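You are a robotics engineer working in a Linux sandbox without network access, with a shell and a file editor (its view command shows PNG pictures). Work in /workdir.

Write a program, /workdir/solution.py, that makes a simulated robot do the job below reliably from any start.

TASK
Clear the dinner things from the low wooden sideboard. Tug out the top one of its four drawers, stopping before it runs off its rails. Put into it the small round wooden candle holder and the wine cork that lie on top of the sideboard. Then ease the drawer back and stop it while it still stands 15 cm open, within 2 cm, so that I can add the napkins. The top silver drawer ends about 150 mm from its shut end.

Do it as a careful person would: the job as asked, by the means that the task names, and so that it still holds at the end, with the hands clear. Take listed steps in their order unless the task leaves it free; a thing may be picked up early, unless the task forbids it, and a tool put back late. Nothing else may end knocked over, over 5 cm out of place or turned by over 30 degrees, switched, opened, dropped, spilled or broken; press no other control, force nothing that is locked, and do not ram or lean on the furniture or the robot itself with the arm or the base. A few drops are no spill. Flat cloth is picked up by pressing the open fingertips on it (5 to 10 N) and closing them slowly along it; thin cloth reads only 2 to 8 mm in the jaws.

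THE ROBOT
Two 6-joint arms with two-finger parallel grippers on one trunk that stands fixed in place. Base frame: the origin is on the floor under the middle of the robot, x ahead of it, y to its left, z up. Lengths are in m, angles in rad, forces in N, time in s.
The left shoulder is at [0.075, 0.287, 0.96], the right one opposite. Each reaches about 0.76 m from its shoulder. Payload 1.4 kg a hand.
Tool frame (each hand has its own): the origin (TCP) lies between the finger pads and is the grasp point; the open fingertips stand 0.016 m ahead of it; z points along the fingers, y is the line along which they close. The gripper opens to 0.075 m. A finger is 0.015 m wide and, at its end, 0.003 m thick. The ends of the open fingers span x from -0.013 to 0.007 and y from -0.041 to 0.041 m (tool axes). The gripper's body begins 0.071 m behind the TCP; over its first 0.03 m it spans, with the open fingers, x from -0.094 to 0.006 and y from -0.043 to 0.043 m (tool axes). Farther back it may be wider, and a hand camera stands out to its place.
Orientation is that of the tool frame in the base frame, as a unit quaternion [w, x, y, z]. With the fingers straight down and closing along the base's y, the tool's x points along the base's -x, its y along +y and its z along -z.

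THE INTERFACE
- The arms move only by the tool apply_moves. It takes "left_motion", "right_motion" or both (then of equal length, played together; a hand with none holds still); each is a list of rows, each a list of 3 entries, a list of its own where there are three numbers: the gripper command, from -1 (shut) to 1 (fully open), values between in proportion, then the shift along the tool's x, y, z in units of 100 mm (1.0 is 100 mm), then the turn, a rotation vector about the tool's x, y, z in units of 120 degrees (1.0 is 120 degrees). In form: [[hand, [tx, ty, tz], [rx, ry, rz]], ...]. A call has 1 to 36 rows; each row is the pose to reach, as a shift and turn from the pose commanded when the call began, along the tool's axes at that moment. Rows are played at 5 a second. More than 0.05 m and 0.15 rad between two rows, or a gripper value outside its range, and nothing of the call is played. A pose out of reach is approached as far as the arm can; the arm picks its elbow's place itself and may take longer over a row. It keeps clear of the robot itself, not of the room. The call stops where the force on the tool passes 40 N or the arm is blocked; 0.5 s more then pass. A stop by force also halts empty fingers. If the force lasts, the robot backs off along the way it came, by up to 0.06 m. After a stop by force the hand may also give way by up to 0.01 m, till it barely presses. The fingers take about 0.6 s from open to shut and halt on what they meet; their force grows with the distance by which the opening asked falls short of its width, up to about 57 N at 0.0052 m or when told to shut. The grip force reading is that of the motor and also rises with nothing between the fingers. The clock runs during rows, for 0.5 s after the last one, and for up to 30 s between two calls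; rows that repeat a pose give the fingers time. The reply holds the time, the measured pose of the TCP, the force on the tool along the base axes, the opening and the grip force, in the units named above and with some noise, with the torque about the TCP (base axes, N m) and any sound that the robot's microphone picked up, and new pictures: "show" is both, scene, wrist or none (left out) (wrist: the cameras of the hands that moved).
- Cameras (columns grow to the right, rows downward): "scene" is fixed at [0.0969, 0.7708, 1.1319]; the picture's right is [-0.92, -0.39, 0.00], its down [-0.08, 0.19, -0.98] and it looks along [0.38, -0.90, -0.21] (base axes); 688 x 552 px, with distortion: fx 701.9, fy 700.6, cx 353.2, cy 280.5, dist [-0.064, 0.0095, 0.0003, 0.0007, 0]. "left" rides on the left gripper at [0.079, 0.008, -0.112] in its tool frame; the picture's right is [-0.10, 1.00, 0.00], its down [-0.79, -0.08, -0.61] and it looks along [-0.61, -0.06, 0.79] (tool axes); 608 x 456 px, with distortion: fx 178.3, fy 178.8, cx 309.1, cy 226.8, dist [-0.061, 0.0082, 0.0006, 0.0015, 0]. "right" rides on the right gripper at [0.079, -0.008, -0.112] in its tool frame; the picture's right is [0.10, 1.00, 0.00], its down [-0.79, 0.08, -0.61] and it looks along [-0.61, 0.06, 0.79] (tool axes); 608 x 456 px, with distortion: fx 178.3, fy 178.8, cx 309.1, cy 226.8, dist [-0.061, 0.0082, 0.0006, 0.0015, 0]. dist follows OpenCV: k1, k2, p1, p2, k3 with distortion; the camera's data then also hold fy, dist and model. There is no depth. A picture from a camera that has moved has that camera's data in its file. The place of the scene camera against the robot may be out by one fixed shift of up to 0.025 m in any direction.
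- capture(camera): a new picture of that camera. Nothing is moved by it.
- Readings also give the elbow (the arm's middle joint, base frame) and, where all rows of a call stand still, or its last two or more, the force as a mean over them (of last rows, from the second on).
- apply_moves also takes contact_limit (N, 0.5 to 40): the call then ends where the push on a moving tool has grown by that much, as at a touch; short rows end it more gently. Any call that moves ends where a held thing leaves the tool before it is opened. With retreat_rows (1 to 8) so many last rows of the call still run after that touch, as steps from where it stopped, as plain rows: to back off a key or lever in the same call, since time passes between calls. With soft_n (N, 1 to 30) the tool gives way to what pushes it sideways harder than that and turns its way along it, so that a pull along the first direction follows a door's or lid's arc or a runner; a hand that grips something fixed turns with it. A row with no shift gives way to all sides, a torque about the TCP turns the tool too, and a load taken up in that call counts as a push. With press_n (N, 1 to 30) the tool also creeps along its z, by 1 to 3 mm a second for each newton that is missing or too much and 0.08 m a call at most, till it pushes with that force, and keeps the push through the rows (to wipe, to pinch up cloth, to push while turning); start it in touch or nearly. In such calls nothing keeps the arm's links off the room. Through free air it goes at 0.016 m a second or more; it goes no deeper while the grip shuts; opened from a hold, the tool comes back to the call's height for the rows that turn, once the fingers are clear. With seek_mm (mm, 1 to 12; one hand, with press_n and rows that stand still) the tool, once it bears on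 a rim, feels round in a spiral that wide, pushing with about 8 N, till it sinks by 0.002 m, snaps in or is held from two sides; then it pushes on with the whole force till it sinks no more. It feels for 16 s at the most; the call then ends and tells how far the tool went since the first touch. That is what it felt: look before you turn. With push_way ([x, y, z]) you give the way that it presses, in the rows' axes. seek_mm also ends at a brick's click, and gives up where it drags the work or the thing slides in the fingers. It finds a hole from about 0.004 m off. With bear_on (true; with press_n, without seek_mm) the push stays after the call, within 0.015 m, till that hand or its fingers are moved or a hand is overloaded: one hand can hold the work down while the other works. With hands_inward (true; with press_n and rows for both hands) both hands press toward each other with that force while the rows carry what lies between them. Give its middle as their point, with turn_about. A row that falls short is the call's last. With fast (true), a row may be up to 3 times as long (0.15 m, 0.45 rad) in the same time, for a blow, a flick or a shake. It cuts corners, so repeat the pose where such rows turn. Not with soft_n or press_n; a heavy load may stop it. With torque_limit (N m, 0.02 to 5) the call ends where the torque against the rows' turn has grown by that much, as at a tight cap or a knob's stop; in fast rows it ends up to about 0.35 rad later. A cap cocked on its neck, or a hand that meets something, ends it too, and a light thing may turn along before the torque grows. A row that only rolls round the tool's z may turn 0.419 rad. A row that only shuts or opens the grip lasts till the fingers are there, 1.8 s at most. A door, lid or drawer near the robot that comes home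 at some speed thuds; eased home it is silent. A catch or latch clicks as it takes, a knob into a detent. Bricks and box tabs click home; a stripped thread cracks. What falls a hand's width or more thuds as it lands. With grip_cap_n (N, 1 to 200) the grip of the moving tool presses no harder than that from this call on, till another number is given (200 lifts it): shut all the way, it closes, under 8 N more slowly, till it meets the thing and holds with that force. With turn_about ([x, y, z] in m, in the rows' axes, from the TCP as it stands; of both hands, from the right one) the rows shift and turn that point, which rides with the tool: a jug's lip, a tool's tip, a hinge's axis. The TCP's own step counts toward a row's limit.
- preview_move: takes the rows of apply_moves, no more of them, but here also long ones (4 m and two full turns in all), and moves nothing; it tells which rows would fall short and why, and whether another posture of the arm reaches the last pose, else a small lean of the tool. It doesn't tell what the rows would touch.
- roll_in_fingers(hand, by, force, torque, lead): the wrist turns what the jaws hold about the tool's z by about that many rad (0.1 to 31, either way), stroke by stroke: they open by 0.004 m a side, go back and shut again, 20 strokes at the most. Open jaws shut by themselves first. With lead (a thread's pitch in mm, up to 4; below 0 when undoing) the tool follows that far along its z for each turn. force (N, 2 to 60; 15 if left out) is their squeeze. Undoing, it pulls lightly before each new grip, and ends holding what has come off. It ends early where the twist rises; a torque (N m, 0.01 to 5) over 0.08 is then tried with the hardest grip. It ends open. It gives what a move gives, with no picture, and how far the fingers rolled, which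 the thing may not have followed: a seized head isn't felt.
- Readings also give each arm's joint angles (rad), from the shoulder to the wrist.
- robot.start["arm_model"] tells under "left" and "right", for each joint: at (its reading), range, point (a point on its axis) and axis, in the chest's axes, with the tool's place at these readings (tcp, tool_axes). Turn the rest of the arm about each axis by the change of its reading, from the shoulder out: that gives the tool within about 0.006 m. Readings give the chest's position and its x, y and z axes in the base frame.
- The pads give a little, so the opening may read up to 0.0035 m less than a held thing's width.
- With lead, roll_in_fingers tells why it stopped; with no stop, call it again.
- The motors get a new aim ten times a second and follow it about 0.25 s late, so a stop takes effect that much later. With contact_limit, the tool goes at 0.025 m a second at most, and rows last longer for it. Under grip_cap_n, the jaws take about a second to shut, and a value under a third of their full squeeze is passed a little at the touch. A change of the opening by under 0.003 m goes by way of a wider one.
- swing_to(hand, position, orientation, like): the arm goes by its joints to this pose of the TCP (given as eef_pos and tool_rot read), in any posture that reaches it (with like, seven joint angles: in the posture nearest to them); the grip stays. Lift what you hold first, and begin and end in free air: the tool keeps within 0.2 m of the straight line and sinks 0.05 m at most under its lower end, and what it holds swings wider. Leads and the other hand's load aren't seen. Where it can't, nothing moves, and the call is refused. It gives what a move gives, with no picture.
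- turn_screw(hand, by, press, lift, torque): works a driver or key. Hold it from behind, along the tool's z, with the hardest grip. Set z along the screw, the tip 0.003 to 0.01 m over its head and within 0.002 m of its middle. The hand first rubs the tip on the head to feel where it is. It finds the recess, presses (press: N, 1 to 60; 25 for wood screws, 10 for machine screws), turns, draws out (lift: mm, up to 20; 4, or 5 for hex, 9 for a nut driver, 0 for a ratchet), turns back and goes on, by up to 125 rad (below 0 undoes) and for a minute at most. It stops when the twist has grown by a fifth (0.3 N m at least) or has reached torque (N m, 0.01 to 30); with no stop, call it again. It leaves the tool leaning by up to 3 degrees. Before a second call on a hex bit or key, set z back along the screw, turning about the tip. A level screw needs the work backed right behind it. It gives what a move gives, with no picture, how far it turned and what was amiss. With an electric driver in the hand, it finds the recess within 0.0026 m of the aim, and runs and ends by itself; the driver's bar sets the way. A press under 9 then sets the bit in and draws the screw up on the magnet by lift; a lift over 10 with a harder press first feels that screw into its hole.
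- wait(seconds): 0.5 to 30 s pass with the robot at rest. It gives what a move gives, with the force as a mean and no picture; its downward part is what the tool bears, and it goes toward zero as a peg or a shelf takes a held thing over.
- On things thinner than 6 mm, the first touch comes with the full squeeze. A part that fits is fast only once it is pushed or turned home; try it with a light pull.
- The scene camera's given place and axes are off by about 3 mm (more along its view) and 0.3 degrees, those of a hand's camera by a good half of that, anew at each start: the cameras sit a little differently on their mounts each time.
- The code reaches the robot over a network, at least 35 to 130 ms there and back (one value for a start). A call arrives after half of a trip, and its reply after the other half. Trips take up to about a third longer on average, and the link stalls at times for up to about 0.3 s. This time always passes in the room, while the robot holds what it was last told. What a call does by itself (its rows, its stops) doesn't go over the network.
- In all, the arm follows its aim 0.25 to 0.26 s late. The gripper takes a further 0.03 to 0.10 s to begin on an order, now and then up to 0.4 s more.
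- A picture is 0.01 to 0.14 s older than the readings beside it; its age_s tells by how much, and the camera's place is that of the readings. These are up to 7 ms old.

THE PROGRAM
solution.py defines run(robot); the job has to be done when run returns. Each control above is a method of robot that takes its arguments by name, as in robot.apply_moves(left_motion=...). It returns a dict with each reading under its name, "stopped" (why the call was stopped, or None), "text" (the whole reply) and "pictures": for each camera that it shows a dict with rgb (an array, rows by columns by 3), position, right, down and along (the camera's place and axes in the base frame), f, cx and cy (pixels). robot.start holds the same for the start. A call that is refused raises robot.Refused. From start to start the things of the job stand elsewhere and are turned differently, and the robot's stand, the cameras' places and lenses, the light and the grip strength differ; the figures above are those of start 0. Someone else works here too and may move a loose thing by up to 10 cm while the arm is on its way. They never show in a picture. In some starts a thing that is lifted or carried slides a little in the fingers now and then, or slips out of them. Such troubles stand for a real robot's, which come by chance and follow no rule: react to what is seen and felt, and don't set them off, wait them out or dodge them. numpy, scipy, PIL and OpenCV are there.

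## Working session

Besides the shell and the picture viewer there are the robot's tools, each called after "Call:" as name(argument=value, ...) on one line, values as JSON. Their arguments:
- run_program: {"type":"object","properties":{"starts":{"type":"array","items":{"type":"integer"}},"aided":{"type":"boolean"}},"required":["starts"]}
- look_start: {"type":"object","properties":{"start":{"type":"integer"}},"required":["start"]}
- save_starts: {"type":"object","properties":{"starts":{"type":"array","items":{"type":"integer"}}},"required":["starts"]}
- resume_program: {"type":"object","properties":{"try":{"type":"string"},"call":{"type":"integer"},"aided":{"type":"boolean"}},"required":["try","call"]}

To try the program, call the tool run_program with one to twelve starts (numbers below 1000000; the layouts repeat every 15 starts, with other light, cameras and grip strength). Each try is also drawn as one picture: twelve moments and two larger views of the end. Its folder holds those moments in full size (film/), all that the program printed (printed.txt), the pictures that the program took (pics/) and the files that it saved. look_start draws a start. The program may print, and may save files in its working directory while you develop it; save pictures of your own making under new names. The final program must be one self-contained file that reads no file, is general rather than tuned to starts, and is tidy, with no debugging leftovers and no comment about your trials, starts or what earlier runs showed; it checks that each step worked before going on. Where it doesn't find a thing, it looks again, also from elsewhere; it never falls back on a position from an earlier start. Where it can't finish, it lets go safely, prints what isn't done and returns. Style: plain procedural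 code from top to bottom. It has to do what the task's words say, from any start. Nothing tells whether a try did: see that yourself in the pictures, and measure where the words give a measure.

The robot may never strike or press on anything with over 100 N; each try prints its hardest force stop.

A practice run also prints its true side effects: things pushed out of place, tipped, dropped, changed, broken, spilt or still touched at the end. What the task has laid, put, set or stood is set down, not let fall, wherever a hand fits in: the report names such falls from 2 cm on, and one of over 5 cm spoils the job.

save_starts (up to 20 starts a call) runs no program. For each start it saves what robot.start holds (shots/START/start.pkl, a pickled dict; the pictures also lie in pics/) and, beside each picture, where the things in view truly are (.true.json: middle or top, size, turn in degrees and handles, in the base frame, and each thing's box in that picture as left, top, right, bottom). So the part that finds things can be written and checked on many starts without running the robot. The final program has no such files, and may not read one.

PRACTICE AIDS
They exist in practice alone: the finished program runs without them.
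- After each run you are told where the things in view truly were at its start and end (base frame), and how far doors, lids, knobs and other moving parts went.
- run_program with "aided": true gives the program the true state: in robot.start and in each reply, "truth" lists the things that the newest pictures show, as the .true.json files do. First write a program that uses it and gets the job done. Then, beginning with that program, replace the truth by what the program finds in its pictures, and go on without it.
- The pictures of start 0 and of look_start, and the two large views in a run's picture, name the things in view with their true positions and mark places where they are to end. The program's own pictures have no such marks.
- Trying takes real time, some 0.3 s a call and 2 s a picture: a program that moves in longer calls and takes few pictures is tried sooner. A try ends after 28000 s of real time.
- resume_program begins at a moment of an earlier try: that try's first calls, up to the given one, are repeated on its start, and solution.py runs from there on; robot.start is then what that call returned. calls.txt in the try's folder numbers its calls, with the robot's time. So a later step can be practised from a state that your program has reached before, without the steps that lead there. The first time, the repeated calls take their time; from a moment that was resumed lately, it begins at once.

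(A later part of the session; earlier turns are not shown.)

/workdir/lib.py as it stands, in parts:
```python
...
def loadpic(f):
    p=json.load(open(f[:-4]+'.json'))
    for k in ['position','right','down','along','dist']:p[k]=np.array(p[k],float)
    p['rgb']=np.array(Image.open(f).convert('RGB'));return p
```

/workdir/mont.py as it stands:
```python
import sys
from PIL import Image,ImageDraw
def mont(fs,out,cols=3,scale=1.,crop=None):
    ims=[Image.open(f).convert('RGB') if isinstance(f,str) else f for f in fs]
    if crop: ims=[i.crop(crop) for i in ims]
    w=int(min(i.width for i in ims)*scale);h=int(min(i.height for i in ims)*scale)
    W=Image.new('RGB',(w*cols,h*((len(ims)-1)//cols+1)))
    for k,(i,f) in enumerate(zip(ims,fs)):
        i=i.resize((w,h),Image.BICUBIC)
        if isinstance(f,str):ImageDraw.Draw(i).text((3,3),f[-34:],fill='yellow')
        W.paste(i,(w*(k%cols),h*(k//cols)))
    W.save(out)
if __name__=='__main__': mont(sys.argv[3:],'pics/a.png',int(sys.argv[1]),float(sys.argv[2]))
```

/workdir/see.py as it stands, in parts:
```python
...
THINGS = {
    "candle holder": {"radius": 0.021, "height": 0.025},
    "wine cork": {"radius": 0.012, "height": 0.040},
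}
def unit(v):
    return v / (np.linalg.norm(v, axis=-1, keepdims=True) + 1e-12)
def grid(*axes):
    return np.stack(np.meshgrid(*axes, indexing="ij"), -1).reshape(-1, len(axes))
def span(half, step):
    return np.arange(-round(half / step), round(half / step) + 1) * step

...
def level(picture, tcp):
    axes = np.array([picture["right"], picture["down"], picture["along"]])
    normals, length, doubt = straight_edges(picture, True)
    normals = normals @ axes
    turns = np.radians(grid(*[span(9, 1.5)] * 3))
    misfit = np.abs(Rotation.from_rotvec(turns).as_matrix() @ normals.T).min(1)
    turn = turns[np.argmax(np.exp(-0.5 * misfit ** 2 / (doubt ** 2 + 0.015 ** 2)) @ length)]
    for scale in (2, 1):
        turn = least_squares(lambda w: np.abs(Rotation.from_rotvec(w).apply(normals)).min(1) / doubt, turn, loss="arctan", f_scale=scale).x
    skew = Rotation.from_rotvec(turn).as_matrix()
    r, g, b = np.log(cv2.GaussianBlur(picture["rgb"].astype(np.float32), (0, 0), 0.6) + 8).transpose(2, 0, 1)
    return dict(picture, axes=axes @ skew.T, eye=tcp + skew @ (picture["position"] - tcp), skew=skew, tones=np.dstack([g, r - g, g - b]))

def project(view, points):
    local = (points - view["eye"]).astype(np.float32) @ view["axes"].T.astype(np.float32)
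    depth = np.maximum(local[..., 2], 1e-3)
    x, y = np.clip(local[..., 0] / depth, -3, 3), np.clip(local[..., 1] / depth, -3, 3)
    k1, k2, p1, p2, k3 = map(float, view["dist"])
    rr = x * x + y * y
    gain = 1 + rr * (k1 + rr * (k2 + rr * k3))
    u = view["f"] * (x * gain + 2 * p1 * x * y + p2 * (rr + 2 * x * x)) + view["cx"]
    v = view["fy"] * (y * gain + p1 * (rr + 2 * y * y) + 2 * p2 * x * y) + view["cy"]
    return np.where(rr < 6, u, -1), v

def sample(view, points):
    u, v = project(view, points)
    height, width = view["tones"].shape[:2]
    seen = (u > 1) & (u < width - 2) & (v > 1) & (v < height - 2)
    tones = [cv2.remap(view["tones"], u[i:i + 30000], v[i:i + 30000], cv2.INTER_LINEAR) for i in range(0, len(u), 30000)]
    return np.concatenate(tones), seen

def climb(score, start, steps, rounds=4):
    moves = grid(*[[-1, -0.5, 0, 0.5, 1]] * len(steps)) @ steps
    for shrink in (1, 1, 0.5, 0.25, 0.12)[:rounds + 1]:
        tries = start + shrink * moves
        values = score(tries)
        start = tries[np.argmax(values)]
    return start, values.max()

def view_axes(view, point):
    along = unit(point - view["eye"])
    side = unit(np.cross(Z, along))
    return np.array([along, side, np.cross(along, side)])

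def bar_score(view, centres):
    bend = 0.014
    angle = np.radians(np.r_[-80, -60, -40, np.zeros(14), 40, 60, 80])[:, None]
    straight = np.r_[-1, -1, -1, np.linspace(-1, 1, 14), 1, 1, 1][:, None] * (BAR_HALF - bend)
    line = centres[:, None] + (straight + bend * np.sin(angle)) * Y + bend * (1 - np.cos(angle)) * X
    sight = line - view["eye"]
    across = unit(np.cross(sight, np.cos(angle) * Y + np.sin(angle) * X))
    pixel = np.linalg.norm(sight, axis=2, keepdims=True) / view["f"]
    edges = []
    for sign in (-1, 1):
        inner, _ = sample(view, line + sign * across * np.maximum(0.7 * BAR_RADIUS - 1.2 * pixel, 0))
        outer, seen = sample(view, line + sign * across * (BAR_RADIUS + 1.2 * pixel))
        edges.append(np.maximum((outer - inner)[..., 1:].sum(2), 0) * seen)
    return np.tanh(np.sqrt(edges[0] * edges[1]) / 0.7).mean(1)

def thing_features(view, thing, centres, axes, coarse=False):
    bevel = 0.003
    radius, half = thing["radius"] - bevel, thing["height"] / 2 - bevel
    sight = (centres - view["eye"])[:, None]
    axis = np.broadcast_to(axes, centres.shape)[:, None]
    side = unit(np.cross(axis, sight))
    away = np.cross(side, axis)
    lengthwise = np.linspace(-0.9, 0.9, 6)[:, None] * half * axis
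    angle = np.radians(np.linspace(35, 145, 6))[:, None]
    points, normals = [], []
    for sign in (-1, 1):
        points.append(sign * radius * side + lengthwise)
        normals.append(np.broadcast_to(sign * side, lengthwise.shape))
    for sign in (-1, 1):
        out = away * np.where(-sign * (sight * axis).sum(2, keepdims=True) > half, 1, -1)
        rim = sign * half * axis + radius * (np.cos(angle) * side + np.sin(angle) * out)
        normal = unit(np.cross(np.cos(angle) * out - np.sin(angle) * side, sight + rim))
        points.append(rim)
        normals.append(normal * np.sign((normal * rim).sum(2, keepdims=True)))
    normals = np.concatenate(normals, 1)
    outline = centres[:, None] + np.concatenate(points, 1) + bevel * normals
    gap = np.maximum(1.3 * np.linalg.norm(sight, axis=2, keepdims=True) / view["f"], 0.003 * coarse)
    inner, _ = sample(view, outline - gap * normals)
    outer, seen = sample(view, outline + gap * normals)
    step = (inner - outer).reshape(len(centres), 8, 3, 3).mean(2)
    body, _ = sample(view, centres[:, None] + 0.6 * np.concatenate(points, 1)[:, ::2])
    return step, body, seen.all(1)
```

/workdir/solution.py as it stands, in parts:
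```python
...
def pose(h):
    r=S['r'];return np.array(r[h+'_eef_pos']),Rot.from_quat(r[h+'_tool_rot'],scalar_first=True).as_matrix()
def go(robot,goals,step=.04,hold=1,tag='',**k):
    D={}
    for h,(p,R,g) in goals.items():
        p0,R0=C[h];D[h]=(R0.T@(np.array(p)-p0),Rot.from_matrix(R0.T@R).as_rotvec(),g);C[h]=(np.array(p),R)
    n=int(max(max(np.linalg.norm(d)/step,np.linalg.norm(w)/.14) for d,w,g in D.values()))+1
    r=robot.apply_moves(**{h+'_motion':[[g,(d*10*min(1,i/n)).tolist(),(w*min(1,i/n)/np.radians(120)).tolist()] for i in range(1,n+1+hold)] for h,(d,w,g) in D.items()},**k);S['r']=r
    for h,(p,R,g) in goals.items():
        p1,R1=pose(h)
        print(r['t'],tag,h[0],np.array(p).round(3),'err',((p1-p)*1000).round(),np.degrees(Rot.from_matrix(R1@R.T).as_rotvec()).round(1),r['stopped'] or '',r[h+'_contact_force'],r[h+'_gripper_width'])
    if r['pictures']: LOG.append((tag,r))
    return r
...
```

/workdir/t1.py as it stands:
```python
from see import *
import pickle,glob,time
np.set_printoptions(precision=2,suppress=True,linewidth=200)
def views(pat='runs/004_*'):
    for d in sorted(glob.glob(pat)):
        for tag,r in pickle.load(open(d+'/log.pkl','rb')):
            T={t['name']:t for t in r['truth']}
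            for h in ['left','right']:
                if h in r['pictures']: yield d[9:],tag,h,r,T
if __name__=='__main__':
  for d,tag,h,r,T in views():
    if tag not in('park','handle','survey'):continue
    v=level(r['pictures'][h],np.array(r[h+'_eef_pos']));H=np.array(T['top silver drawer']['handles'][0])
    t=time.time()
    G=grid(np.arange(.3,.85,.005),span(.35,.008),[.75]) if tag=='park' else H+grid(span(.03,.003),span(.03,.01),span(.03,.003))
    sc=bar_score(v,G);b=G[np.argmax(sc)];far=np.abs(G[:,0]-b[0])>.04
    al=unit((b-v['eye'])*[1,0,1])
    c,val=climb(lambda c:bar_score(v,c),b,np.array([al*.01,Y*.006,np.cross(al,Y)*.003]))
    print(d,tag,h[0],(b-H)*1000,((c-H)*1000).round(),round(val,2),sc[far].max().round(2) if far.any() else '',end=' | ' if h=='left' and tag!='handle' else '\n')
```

```bash
cd /workdir; cat > t3.py <<'E'
from t1 import *
from mont import mont
from PIL import Image
def edge(v,th,c,coarse=False):
    st,body,seen=thing_features(v,th,c,Z,coarse)
    e=np.linalg.norm(st*[1,3,1.5],axis=2);e=e/(e+.15)
    return np.exp(np.log(e+.05).mean(1))*seen
def crop(v,c,th,axis=Z,n=300):
    A=view_axes(v,c);P=c+grid(np.linspace(.035,-.035,n),np.linspace(.035,-.035,n)).reshape(n,n,2)@A[[2,1]]
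    u,w=project(v,P);g=cv2.remap(v['rgb'],u,w,cv2.INTER_CUBIC)
    e1=unit(np.cross(axis,A[0]));e2=np.cross(axis,e1)
    for t in np.linspace(0,6.28,25):
        for z in(-.5,.5):
            q=A@(c+th['radius']*(np.cos(t)*e1+np.sin(t)*e2)+z*th['height']*axis-v['eye']);q=q/q[0]*np.linalg.norm(c-v['eye'])
            cv2.circle(g,(int(n/2-q[1]/.07*n),int(n/2-q[2]/.07*n)),1,(0,0,255),-1)
    return Image.fromarray(g)
if __name__=='__main__':
  ims=[];D={}
  for d,tag,h,r,T in views():
    if tag in('start','park','handle') or r[h+'_eef_pos'][0]<.4:continue
    v=level(r['pictures'][h],np.array(r[h+'_eef_pos']));H=np.array(T['top silver drawer']['handles'][0])
    W,ok=sample(v,(H+grid(np.arange(.04,.3,.01),span(.25,.01),[.075]))[:,None]);wood=np.median(W[ok],0)
    t=v['tones'].reshape(-1,3)[::7];white=np.median(t[t[:,0]>np.percentile(t[:,0],85)],0)
    grip=np.median(v['tones'][330:450,270:350].reshape(-1,3),0)
    for n,th in THINGS.items():
        if tag!='survey' and n not in tag:continue
        c0=np.array(T[n]['centre']);A=view_axes(v,c0)
        G=c0+grid(span(.016,.008),span(.024,.002),span(.03,.002))@A
        sc=edge(v,th,G,True);c,val=climb(lambda c:edge(v,th,c),G[np.argmax(sc)],A*[[.012],[.003],[.003]])
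        st,body,_=thing_features(v,th,c[None],Z)
        if 'near' in tag and len(ims)<18:ims.append(crop(v,c,th))
        for k,ref in dict(wood=wood,white=white,grip=grip,mix=np.r_[wood[0],white[1:]]).items():
            D.setdefault((k,n),[]).append(body[0].mean(0)-ref)
            D.setdefault((k,'wood'),[]).extend(W[ok][::20]-ref)
  np.set_printoptions(precision=3)
  for k,x in sorted(D.items()):
    x=np.array(x);w,V=np.linalg.eigh(np.cov(x.T));print(k,x.mean(0),x.std(0),np.sqrt(w),V.T[:2].ravel())
  mont(ims,'pics/a.png',6)
E
python3 t3.py
```

```text
('grip', 'candle holder') [0.282 0.302 0.303] [0.092 0.017 0.031] [0.007 0.032 0.094] [-0.04  -0.916  0.4    0.166  0.389  0.906]
('grip', 'wine cork') [0.705 0.188 0.346] [0.155 0.028 0.018] [0.006 0.015 0.159] [-0.007 -0.537  0.844  0.186  0.828  0.529]
('grip', 'wood') [0.674 0.191 0.269] [0.226 0.072 0.098] [0.022 0.072 0.245] [-0.12  -0.901  0.416  0.384  0.344  0.857]
('mix', 'candle holder') [-0.418  0.299  0.276] [0.122 0.016 0.031] [0.008 0.03  0.125] [-0.037 -0.881  0.471 -0.132  0.471  0.872]
('mix', 'wine cork') [0.052 0.185 0.32 ] [0.179 0.028 0.017] [0.006 0.011 0.183] [-0.049 -0.698  0.714  0.161  0.7    0.696]
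('mix', 'wood') [-0.002  0.188  0.243] [0.196 0.071 0.097] [0.018 0.084 0.213] [-0.146 -0.892  0.427  0.397  0.343  0.851]
('white', 'candle holder') [-0.903  0.299  0.276] [0.094 0.016 0.031] [0.007 0.032 0.096] [-0.044 -0.895  0.444 -0.11   0.447  0.888]
('white', 'wine cork') [-0.465  0.185  0.32 ] [0.173 0.028 0.017] [0.006 0.009 0.178] [-0.087 -0.835  0.543  0.155  0.527  0.836]
('white', 'wood') [-0.503  0.188  0.243] [0.198 0.071 0.097] [0.019 0.074 0.219] [-0.161 -0.909  0.385  0.416  0.291  0.861]
('wood', 'candle holder') [-0.418  0.108  0.034] [0.122 0.025 0.048] [0.008 0.044 0.128] [-0.038 -0.915  0.402  0.265  0.379  0.887]
('wood', 'wine cork') [ 0.052 -0.015  0.06 ] [0.179 0.037 0.049] [0.005 0.042 0.186] [-0.122 -0.933  0.338  0.214  0.308  0.927]
('wood', 'wood') [-0.002 -0.007 -0.009] [0.196 0.068 0.087] [0.018 0.067 0.214] [-0.161 -0.906  0.392  0.389  0.307  0.869]
```

View /workdir/pics/a.png

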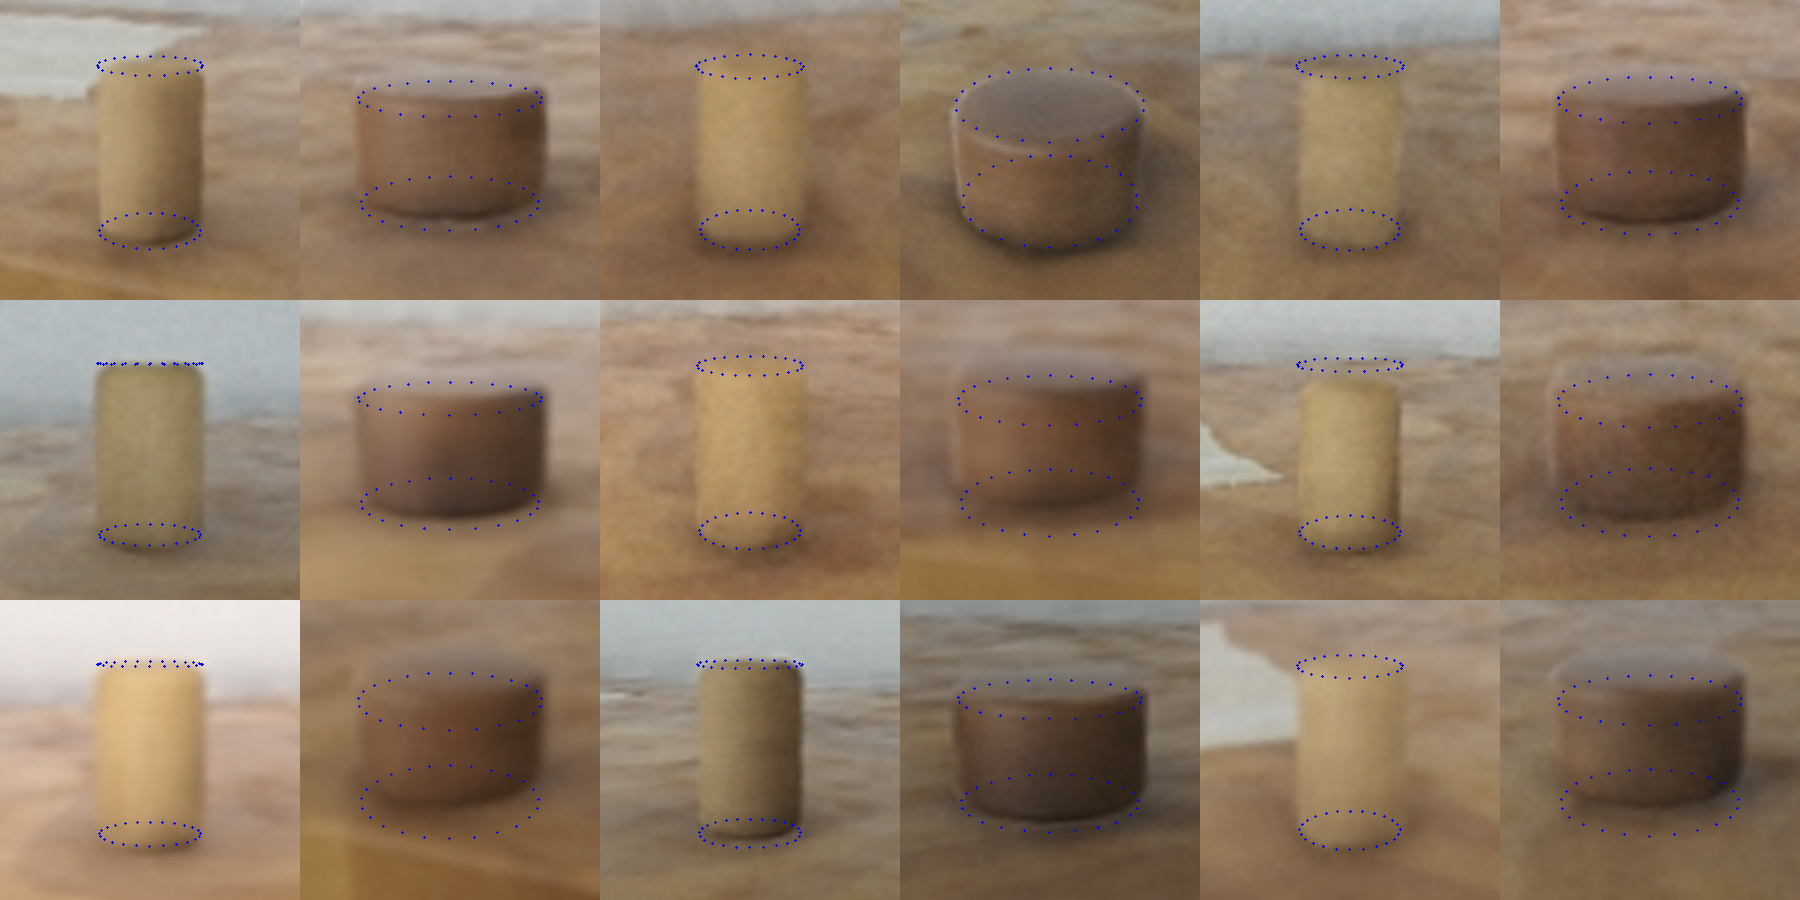

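```bash
cd /workdir; python3 - <<'E'
s=open('see.py').read()
a=s.index('    r, g, b = np.log');b=s.index('def project')
s=s[:a]+'''    return dict(picture, axes=axes @ skew.T, eye=tcp + skew @ (picture["position"] - tcp), skew=skew, tones=tones_of(picture))

def tones_of(picture):
    rgb = cv2.GaussianBlur(picture["rgb"].astype(np.float32), (0, 0), 0.6) + 8
    column, row, f = int(picture["cx"]), int(picture["cy"]), int(picture["f"])
    grey = np.median(rgb[row + f * 6 // 10:row + f * 12 // 10, column - f // 5:column + f // 5].reshape(-1, 3), 0)
    r, g, b = np.log(rgb / grey).transpose(2, 0, 1)
    return np.dstack([rgb[..., 1] / np.percentile(rgb[::4, ::4, 1], 92), (r - g) - 0.5 * (g - b), r - b]).astype(np.float32)

'''+s[b:]
s=s.replace('np.maximum((outer - inner)[..., 1:].sum(2), 0)','np.maximum((outer - inner)[..., 2], 0)')
s=s.replace('''        out = away * np.where(-sign * (sight * axis).sum(2, keepdims=True) > half, 1, -1)
''','''        cap_shows = (-sign * (sight * axis).sum(2, keepdims=True) > half) & (axis[..., 2:] < 0.5)
        out = away * np.where(cap_shows, 1, -1)
''').replace('bevel = 0.003','bevel = 0.002')
s=s.replace('return step, body, seen.all(1)','''around, _ = sample(view, outline[:, ::2] + (gap + 0.004) * normals[:, ::2])
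    return step, body, seen.all(1), around''')
s=s.replace("np.median(rgb[row + f * 6 // 10:row + f * 12 // 10, column - f // 5:column + f // 5].reshape(-1, 3), 0)","rgb[row + f * 6 // 10:row + f * 12 // 10, column - f // 5:column + f // 5].mean((0, 1))")
open('see.py','w').write(s)
E
cat > t3.py <<'E'
from t1 import *
from mont import mont
from PIL import Image
def edge(v,th,c,coarse=False):
    st,body,seen,_=thing_features(v,th,c,Z,coarse)
    e=np.linalg.norm(st*[1.6,4,1.2],axis=2);e=e/(e+.2)
    return np.exp(np.log(e+.05).mean(1))*seen
def crop(v,c,th,axis=Z,n=200):
    A=view_axes(v,c);P=c+grid(np.linspace(.035,-.035,n),np.linspace(.035,-.035,n)).reshape(n,n,2)@A[[2,1]]
    u,w=project(v,P);g=cv2.remap(v['rgb'],u,w,cv2.INTER_CUBIC)
    e1=unit(np.cross(axis,A[0]));e2=np.cross(axis,e1)
    for t in np.linspace(0,6.28,25):
        for z in(-.5,.5):
            q=A@(c+th['radius']*(np.cos(t)*e1+np.sin(t)*e2)+z*th['height']*axis-v['eye']);q=q/q[0]*np.linalg.norm(c-v['eye'])
            cv2.circle(g,(int(n/2-q[1]/.07*n),int(n/2-q[2]/.07*n)),1,(0,0,255),-1)
    return Image.fromarray(g)
THINGS['candle holder'].update(radius=.0205,height=.0235);THINGS['wine cork'].update(radius=.0117,height=.0385)
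if __name__=='__main__':
  ims=[];D={};Rg={}
  for d,tag,h,r,T in views():
    if tag in('start','park','handle') or r[h+'_eef_pos'][0]<.4:continue
    v=level(r['pictures'][h],np.array(r[h+'_eef_pos']));H=np.array(T['top silver drawer']['handles'][0])
    W,ok=sample(v,(H+grid(np.arange(.04,.15,.01),span(.25,.01),[.075]))[:,None])
    for n,th in THINGS.items():
        if tag!='survey' and n not in tag:continue
        c0=np.array(T[n]['centre']);A=view_axes(v,c0)
        G=c0+grid(span(.016,.008),span(.024,.002),span(.03,.002))@A
        sc=edge(v,th,G,True);c,val=climb(lambda c:edge(v,th,c),G[np.argmax(sc)],A*[[.012],[.003],[.003]])
        st,body,_,_=thing_features(v,th,c[None],Z)
        Rg.setdefault((n,tag[:3]),[]).append((c-c0)@A[0]*1000)
        if 'near' in tag and len(ims)<24:ims.append(crop(v,c,th))
        D.setdefault(n,[]).append(body[0].mean(0));D.setdefault(n+' px',[]).extend(body[0])
        D.setdefault('wood',[]).extend(W[ok][::20])
  for k,x in Rg.items():print(k,np.mean(x).round(1),np.std(x).round(1),np.round(x))
  np.set_printoptions(precision=3)
  for k,x in sorted(D.items()):
    x=np.array(x);sl=np.polyfit(x[:,0],x[:,1:],1);print(k,x.mean(0),x.std(0),sl[0],(x[:,1:]-x[:,:1]*sl[0]).std(0))
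  mont(ims,'pics/a.png',8)
E
python3 t3.py
```

```text
('candle holder', 'sur') 4.9 14.4 [  6.  -2.  24.  18.  -1.  11. -10.  24. -27. -21.  36.   3.   4.   5.  -3.  14.   6.   1.  15. -17.  16.  18.  -1.   1.]
('wine cork', 'sur') -8.9 18.4 [-21.   2. -15. -21. -10.  18. -18.  -3. -26. -42.  26. -26. -10. -14.  25. -19. -23. -30.  -0.  26. -11. -20. -15.  15.]
('wine cork', 'far') -3.9 13.3 [  1. -18. -19.  -9.  -1.   6.   1. -14.  26.   6.  -4. -23.]
('wine cork', 'nea') -1.2 5.8 [-0. -9. -9.  1. -4.  3. 12. -6.  3. -5. -3.  3.]
('candle holder', 'far') 10.0 7.3 [25.  8.  4. 16. 16. 12. 12.  4. 17.  1.  8. -2.]
('candle holder', 'nea') 1.4 4.8 [ 5.  4. -5.  9. -2.  9.  4.  0. -2. -4.  2. -3.]
candle holder [0.411 0.151 0.622] [0.04  0.01  0.048] [-0.113  0.394] [0.009 0.046]
candle holder px [0.411 0.151 0.622] [0.081 0.022 0.079] [-0.15  -0.332] [0.018 0.074]
wine cork [0.648 0.013 0.534] [0.092 0.019 0.04 ] [-0.192 -0.409] [0.007 0.015]
wine cork px [0.648 0.013 0.534] [0.119 0.026 0.058] [-0.196 -0.446] [0.011 0.023]
wood [0.564 0.07  0.552] [0.087 0.034 0.115] [-0.28  -0.806] [0.023 0.091]
```

View /workdir/pics/a.png

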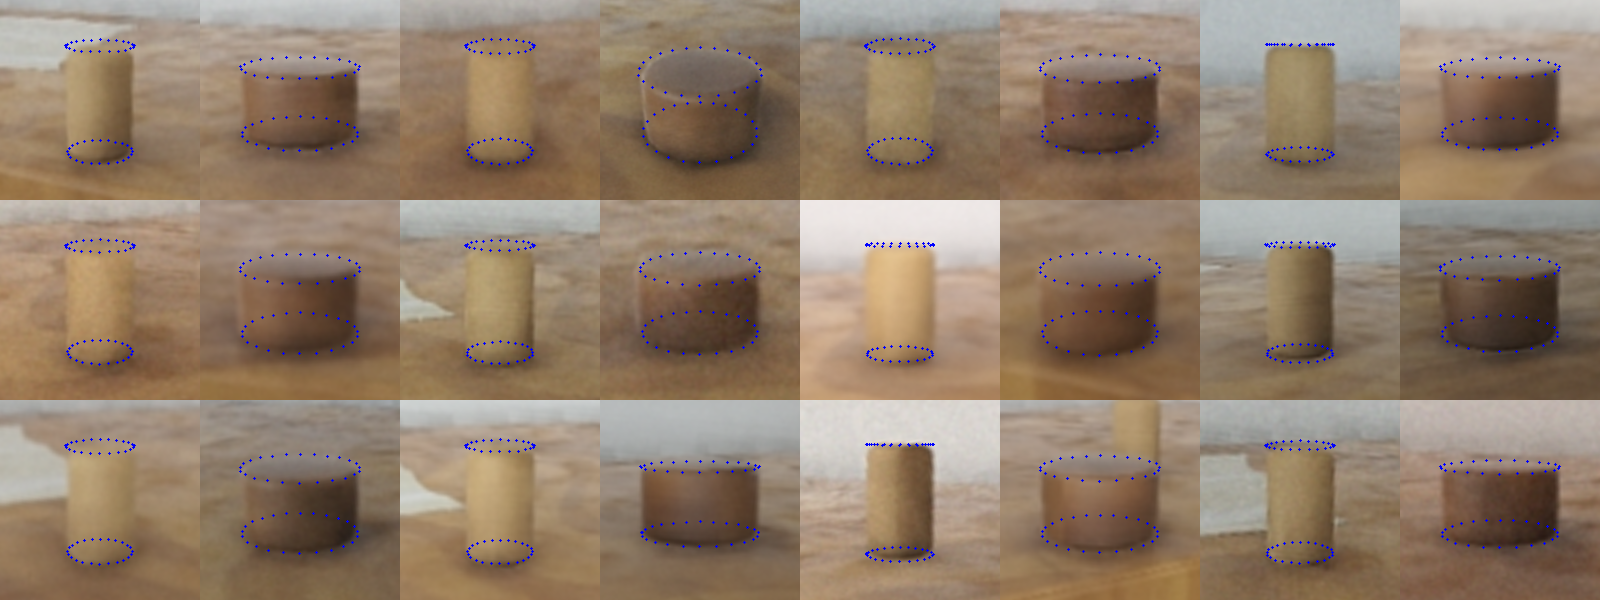

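```bash
cd /workdir; cat > t4.py <<'E'
from see import *
import lib
from mont import mont
from PIL import Image
ims=[]
for f,tcp in [('040_left',[.2988,.0986,1.0018]),('041_left',[.361,.148,1.04])]:
    v=level(lib.loadpic(f'runs/003_start1/pics/{f}.png'),np.array(tcp))
    P=np.array([.46-.242,.05,.692])+grid(np.arange(.36,0,-.001),np.arange(.32,-.32,-.001),[0]).reshape(360,640,3)
    g=cv2.remap(v['rgb'],*project(v,P),cv2.INTER_CUBIC)
    for y in [.161,.118,.204,.068,.244,.011,.287,-.045,-.157,-.103]:cv2.circle(g,(int((.32-y+.05)*1000),360-173),2,(255,0,0),-1)
    cv2.rectangle(g,(320-270,0),(320+270,300),(0,255,0),1)
    ims.append(Image.fromarray(g))
mont(ims,'pics/a.png',2,1.3)
E
python3 t4.py
```

```text
(no output)
```

View /workdir/pics/a.png

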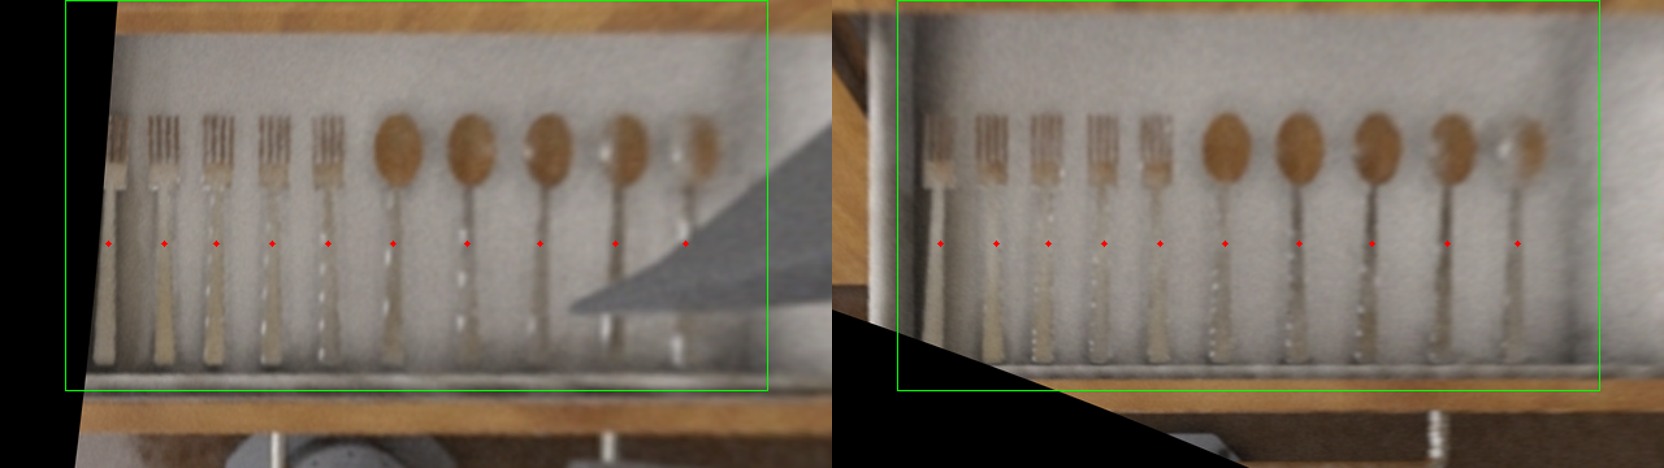

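```bash
cd /workdir; cat > main.py <<'E'
"""Open the sideboard's top drawer, put the candle holder and the cork in, leave it 15 cm open.

All places are in the room frame: the base frame turned square to the sideboard, x into its front.
The arms' readings are off by some degrees, so each hand picture is first squared to the room's
straight edges, and each hand measures with its own camera what it is about to touch.
"""
import cv2
import numpy as np
from scipy.optimize import least_squares
from scipy.spatial.transform import Rotation

X, Y, Z = np.eye(3)
SIDE = {"left": 1, "right": -1}

# The robot.
FULL_OPENING = 0.075
FINGERTIP = 0.016            # ahead of the TCP
ARM_LENGTH = 0.5155          # from shoulder to wrist, stretched
NEAREST_BAR_X = 0.225        # a hand on the bar still clears the robot's bench here

# The sideboard, measured from the middle of the top drawer's bar.
BAR_HEIGHT = 0.75            # over the floor
BAR_HALF = 0.11
BAR_RADIUS = 0.006
NEXT_BAR = -0.15 * Z
TOP_Z, TOP_EDGE_X = 0.075, 0.025
DRAWER_FLOOR_Z, DRAWER_FRONT_X, DRAWER_HALF = -0.058, 0.07, 0.255

# The job. The rails end at 0.31 m.
WIDE_OPEN = 0.26
FINAL_OPEN = 0.15

# Each thing is a cylinder; its tone is brightness, redness and colour strength (see tones_of).
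THINGS = {
    "candle holder": {"radius": 0.0205, "height": 0.0235, "glossy": True, "may_lie": False,
                      "tone": (0.41, 0.115, 0.54), "spread": (0.14, 0.033, 0.15)},
    "wine cork": {"radius": 0.0118, "height": 0.0385, "glossy": False, "may_lie": True,
                  "tone": (0.65, 0.022, 0.555), "spread": (0.25, 0.022, 0.06)},
}
SEEN = 0.25                  # the least score of a thing that counts as seen
BAR_SEEN = 0.3


class GiveUp(Exception):
    """A step that the rest depends on could not be done."""


# ---------------------------------------------------------------- geometry

def unit(vectors):
    return vectors / (np.linalg.norm(vectors, axis=-1, keepdims=True) + 1e-12)


def span(half, step):
    count = round(half / step)
    return np.arange(-count, count + 1) * step


def grid(*axes):
    return np.stack(np.meshgrid(*axes, indexing="ij"), -1).reshape(-1, len(axes))


def attitude(heading, tilt, roll=0.0):
    """Tool axes for fingers leaning by tilt from straight down toward the heading (degrees)."""
    angles = np.stack(np.broadcast_arrays(heading, 180 - tilt, roll), -1)
    return Rotation.from_euler("ZYZ", angles, degrees=True).as_matrix()


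def climb(score, start, steps):
    """Pattern search for the best score near start; each row of steps is one way to move."""
    moves = grid(*[[-1, -0.5, 0, 0.5, 1]] * len(steps)) @ steps
    for scale in (1, 1, 0.5, 0.2):
        tries = start + scale * moves
        values = score(tries)
        start = tries[np.argmax(values)]
    return start, float(values.max())


# ---------------------------------------------------------------- pictures

def straight_edges(picture, on_hand):
    """For each straight edge: the normal of its plane of sight (base axes), length and doubt."""
    height, width = picture["rgb"].shape[:2]
    f, cx, cy = picture["f"], picture["cx"], picture["cy"]
    lens = np.array([[f, 0, cx], [0, picture["fy"], cy], [0, 0, 1]])
    ideal = np.array([[f, 0, cx + 50], [0, f, cy + 50], [0, 0, 1]])
    us, vs = cv2.initUndistortRectifyMap(lens, np.array(picture["dist"], float), None, ideal,
                                         (width + 100, height + 100), cv2.CV_32FC1)
    green = cv2.remap(np.ascontiguousarray(picture["rgb"][..., 1]), us, vs, cv2.INTER_LINEAR)
    found = cv2.createLineSegmentDetector(cv2.LSD_REFINE_STD, 0.8, 0.6, 1.0).detect(green)[0]
    if found is None:
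        raise GiveUp("a camera shows nothing")
    ends = found.reshape(-1, 2, 2)
    length = np.linalg.norm(ends[:, 0] - ends[:, 1], axis=1)
    column, row = np.clip(ends.mean(1), 0, [width + 99, height + 99]).astype(int).T
    u, v = us[row, column], vs[row, column]
    keep = (length > 14) & (u > 4) & (u < width - 5) & (v > 4) & (v < height - 5)
    if on_hand:
        down_the_gripper = (v - cy) / f + 0.18
        gripper_half = np.minimum(0.8, 0.35 + 1.1 * down_the_gripper)
        keep &= (down_the_gripper < 0) | (np.abs(u - cx) / f > gripper_half)
    rays = unit(np.concatenate([ends[keep] - ideal[:2, 2], np.full((keep.sum(), 2, 1), f)], 2))
    normals = np.cross(rays[:, 0], rays[:, 1])
    doubt = 0.003 + 0.35 / np.sqrt(length[keep] * np.linalg.norm(normals, axis=1) * f)
    axes = np.array([picture["right"], picture["down"], picture["along"]])
    return unit(normals) @ axes, length[keep], doubt


def best_turn(turns, edges, slack):
    """Of these rotation vectors, the one that lays the most edges along x, y or z."""
    normals, length, doubt = edges
    misfit = np.abs(Rotation.from_rotvec(turns).as_matrix() @ normals.T).min(1)
    return turns[np.argmax(np.exp(-0.5 * misfit ** 2 / (doubt ** 2 + slack ** 2)) @ length)]


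def room_axes(pictures):
    """The turn from the base frame to the room frame."""
    edges = {name: straight_edges(picture, name in SIDE) for name, picture in pictures.items()}
    pooled = [np.concatenate(part) for part in zip(*edges.values())]
    turn = best_turn(np.radians(span(40, 1))[:, None] * Z, pooled, 0.04)
    turn = best_turn(turn + np.radians(span(5, 0.1))[:, None] * Z, edges["scene"], 0)
    return Rotation.from_rotvec(turn).as_matrix()


def tones_of(picture):
    """Brightness, redness and colour strength, with the grey gripper as the white balance."""
    rgb = cv2.GaussianBlur(picture["rgb"].astype(np.float32), (0, 0), 0.6) + 8
    column, row, size = int(picture["cx"]), int(picture["cy"]), int(picture["f"] / 5)
    grey = rgb[row + 3 * size:row + 6 * size, column - size:column + size].mean((0, 1))
    red, green, blue = np.log(rgb / grey).transpose(2, 0, 1)
    bright = rgb[..., 1] / np.percentile(rgb[::4, ::4, 1], 92)
    redness = (red - green) - 0.5 * (green - blue) + 0.19 * (bright - 0.6)
    strength = (red - blue) + 0.43 * (bright - 0.6)
    return np.dstack([bright, redness, strength]).astype(np.float32)


def squared_view(picture, room, tcp):
    """A hand picture with its camera turned about the TCP till the room's edges run true."""
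    normals, length, doubt = straight_edges(picture, True)
    normals = normals @ room.T
    turn = best_turn(np.radians(grid(*[span(9, 1.5)] * 3)), (normals, length, doubt), 0.015)
    for scale in (2, 1):
        turn = least_squares(lambda w: np.abs(Rotation.from_rotvec(w).apply(normals)).min(1) / doubt,
                             turn, loss="arctan", f_scale=scale).x
    skew = Rotation.from_rotvec(turn).as_matrix()
    axes = np.array([picture["right"], picture["down"], picture["along"]]) @ room.T @ skew.T
    eye = tcp + skew @ (room @ picture["position"] - tcp)
    return dict(picture, axes=axes, eye=eye, skew=skew, tones=tones_of(picture))


def project(view, points):
    local = (points - view["eye"]) @ view["axes"].T
    x, y = np.moveaxis(np.clip(local[..., :2] / np.maximum(local[..., 2:], 1e-4), -3, 3), -1, 0)
    k1, k2, p1, p2, k3 = view["dist"]
    rr = x * x + y * y
    gain = 1 + rr * (k1 + rr * (k2 + rr * k3))
    u = view["f"] * (x * gain + 2 * p1 * x * y + p2 * (rr + 2 * x * x)) + view["cx"]
    v = view["fy"] * (y * gain + p1 * (rr + 2 * y * y) + 2 * p2 * x * y) + view["cy"]
    return np.where(rr < 6, u, -1).astype(np.float32), v.astype(np.float32)


def sample(view, points):
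    """The tones at an (n, k, 3) array of points, and which of them lie in the picture."""
    u, v = project(view, points)
    height, width = view["tones"].shape[:2]
    inside = (u > 1) & (u < width - 2) & (v > 1) & (v < height - 2)
    parts = [cv2.remap(view["tones"], u[i:i + 30000], v[i:i + 30000], cv2.INTER_LINEAR)
             for i in range(0, len(u), 30000)]
    return np.concatenate(parts), inside


# ---------------------------------------------------------------- finding things

def bar_score(view, middles):
    """How well a colourless bar with bent ends stands out from the wood at each of these places."""
    bend = 0.014
    angle = np.radians(np.r_[-80, -60, -40, np.zeros(14), 40, 60, 80])[:, None]
    straight = np.r_[-1, -1, -1, np.linspace(-1, 1, 14), 1, 1, 1][:, None] * (BAR_HALF - bend)
    line = middles[:, None] + (straight + bend * np.sin(angle)) * Y + bend * (1 - np.cos(angle)) * X
    sight = line - view["eye"]
    across = unit(np.cross(sight, np.cos(angle) * Y + np.sin(angle) * X))
    blur = 1.2 * np.linalg.norm(sight, axis=2, keepdims=True) / view["f"]
    edges = []
    for way in (across, -across):
        inner, _ = sample(view, line + way * np.maximum(0.7 * BAR_RADIUS - blur, 0))
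        outer, inside = sample(view, line + way * (BAR_RADIUS + blur))
        edges.append(np.maximum(outer[..., 2] - inner[..., 2], 0) * inside)
    return np.tanh(np.sqrt(edges[0] * edges[1]) / 0.6).mean(1)


def find_bar(view, guess, slack, shut):
    """The middle of the top bar within slack (x, y, z) of the guess, or None.

    While the drawer is shut, the bar under it is fitted along with it, which fixes the distance.
    """
    def score(middles):
        value = bar_score(view, middles)
        if shut:
            value = 0.6 * value + 0.4 * bar_score(view, middles + NEXT_BAR)
        return value

    tries = guess + grid(span(slack[0], 0.004), span(slack[1], 0.01), span(slack[2], 0.004))
    start = tries[np.argmax(score(tries))]
    along = unit((start - view["eye"]) * (X + Z))
    steps = [0.008 * along, 0.003 * np.cross(along, Y)] if slack[2] else [0.004 * X]
    middle, value = climb(score, start, np.array(steps + [0.006 * Y]))
    trace("bar", middle, "guess", guess, round(value, 2))
    return middle if value > BAR_SEEN else None


def likeness(tones, thing):
    return np.exp(-0.5 * (((tones - thing["tone"]) / thing["spread"]) ** 2).sum(-1))


def thing_score(view, thing, middles, axes, slack=0.0):
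    """How well the thing's outline and tone fit the picture at each of these middles and axes."""
    bevel = 0.002
    radius, half = thing["radius"] - bevel, thing["height"] / 2 - bevel
    sight, axis = (middles - view["eye"])[:, None], axes[:, None]
    side = unit(np.cross(axis, sight))
    lengthwise = np.linspace(-0.9, 0.9, 6)[:, None] * half * axis
    angle = np.radians(np.linspace(35, 145, 6))[:, None]
    points, normals = [], []
    for sign in (-1, 1):
        points.append(sign * radius * side + lengthwise)
        normals.append(np.broadcast_to(sign * side, lengthwise.shape))
        # A glossy end face blends in with the sideboard: its near rim is the edge that shows.
        end_shows = (-sign * (sight * axis).sum(2, keepdims=True) > half) & (not thing["glossy"])
        out = np.cross(side, axis) * np.where(end_shows, 1, -1)
        rim = sign * half * axis + radius * (np.cos(angle) * side + np.sin(angle) * out)
        normal = unit(np.cross(np.cos(angle) * out - np.sin(angle) * side, sight + rim))
        points.append(rim)
        normals.append(normal * np.sign((normal * rim).sum(2, keepdims=True)))
    points, normals = np.concatenate(points, 1), np.concatenate(normals, 1)
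    outline = middles[:, None] + points + bevel * normals
    blur = np.maximum(1.3 * np.linalg.norm(sight, axis=2, keepdims=True) / view["f"], slack)
    inner, _ = sample(view, outline - blur * normals)
    outer, inside = sample(view, outline + blur * normals)
    body, _ = sample(view, middles[:, None] + 0.6 * points[:, ::2])
    around, _ = sample(view, outline[:, ::2] + (blur + 0.003) * normals[:, ::2])
    step = np.linalg.norm((inner - outer).reshape(-1, 8, 3, 3).mean(2) * [1.6, 4, 1.2], axis=2)
    edge = np.exp(np.log(step / (step + 0.2) + 0.05).mean(1))
    tone = likeness(body, thing).mean(1) * (1 - 0.7 * likeness(around, thing).mean(1))
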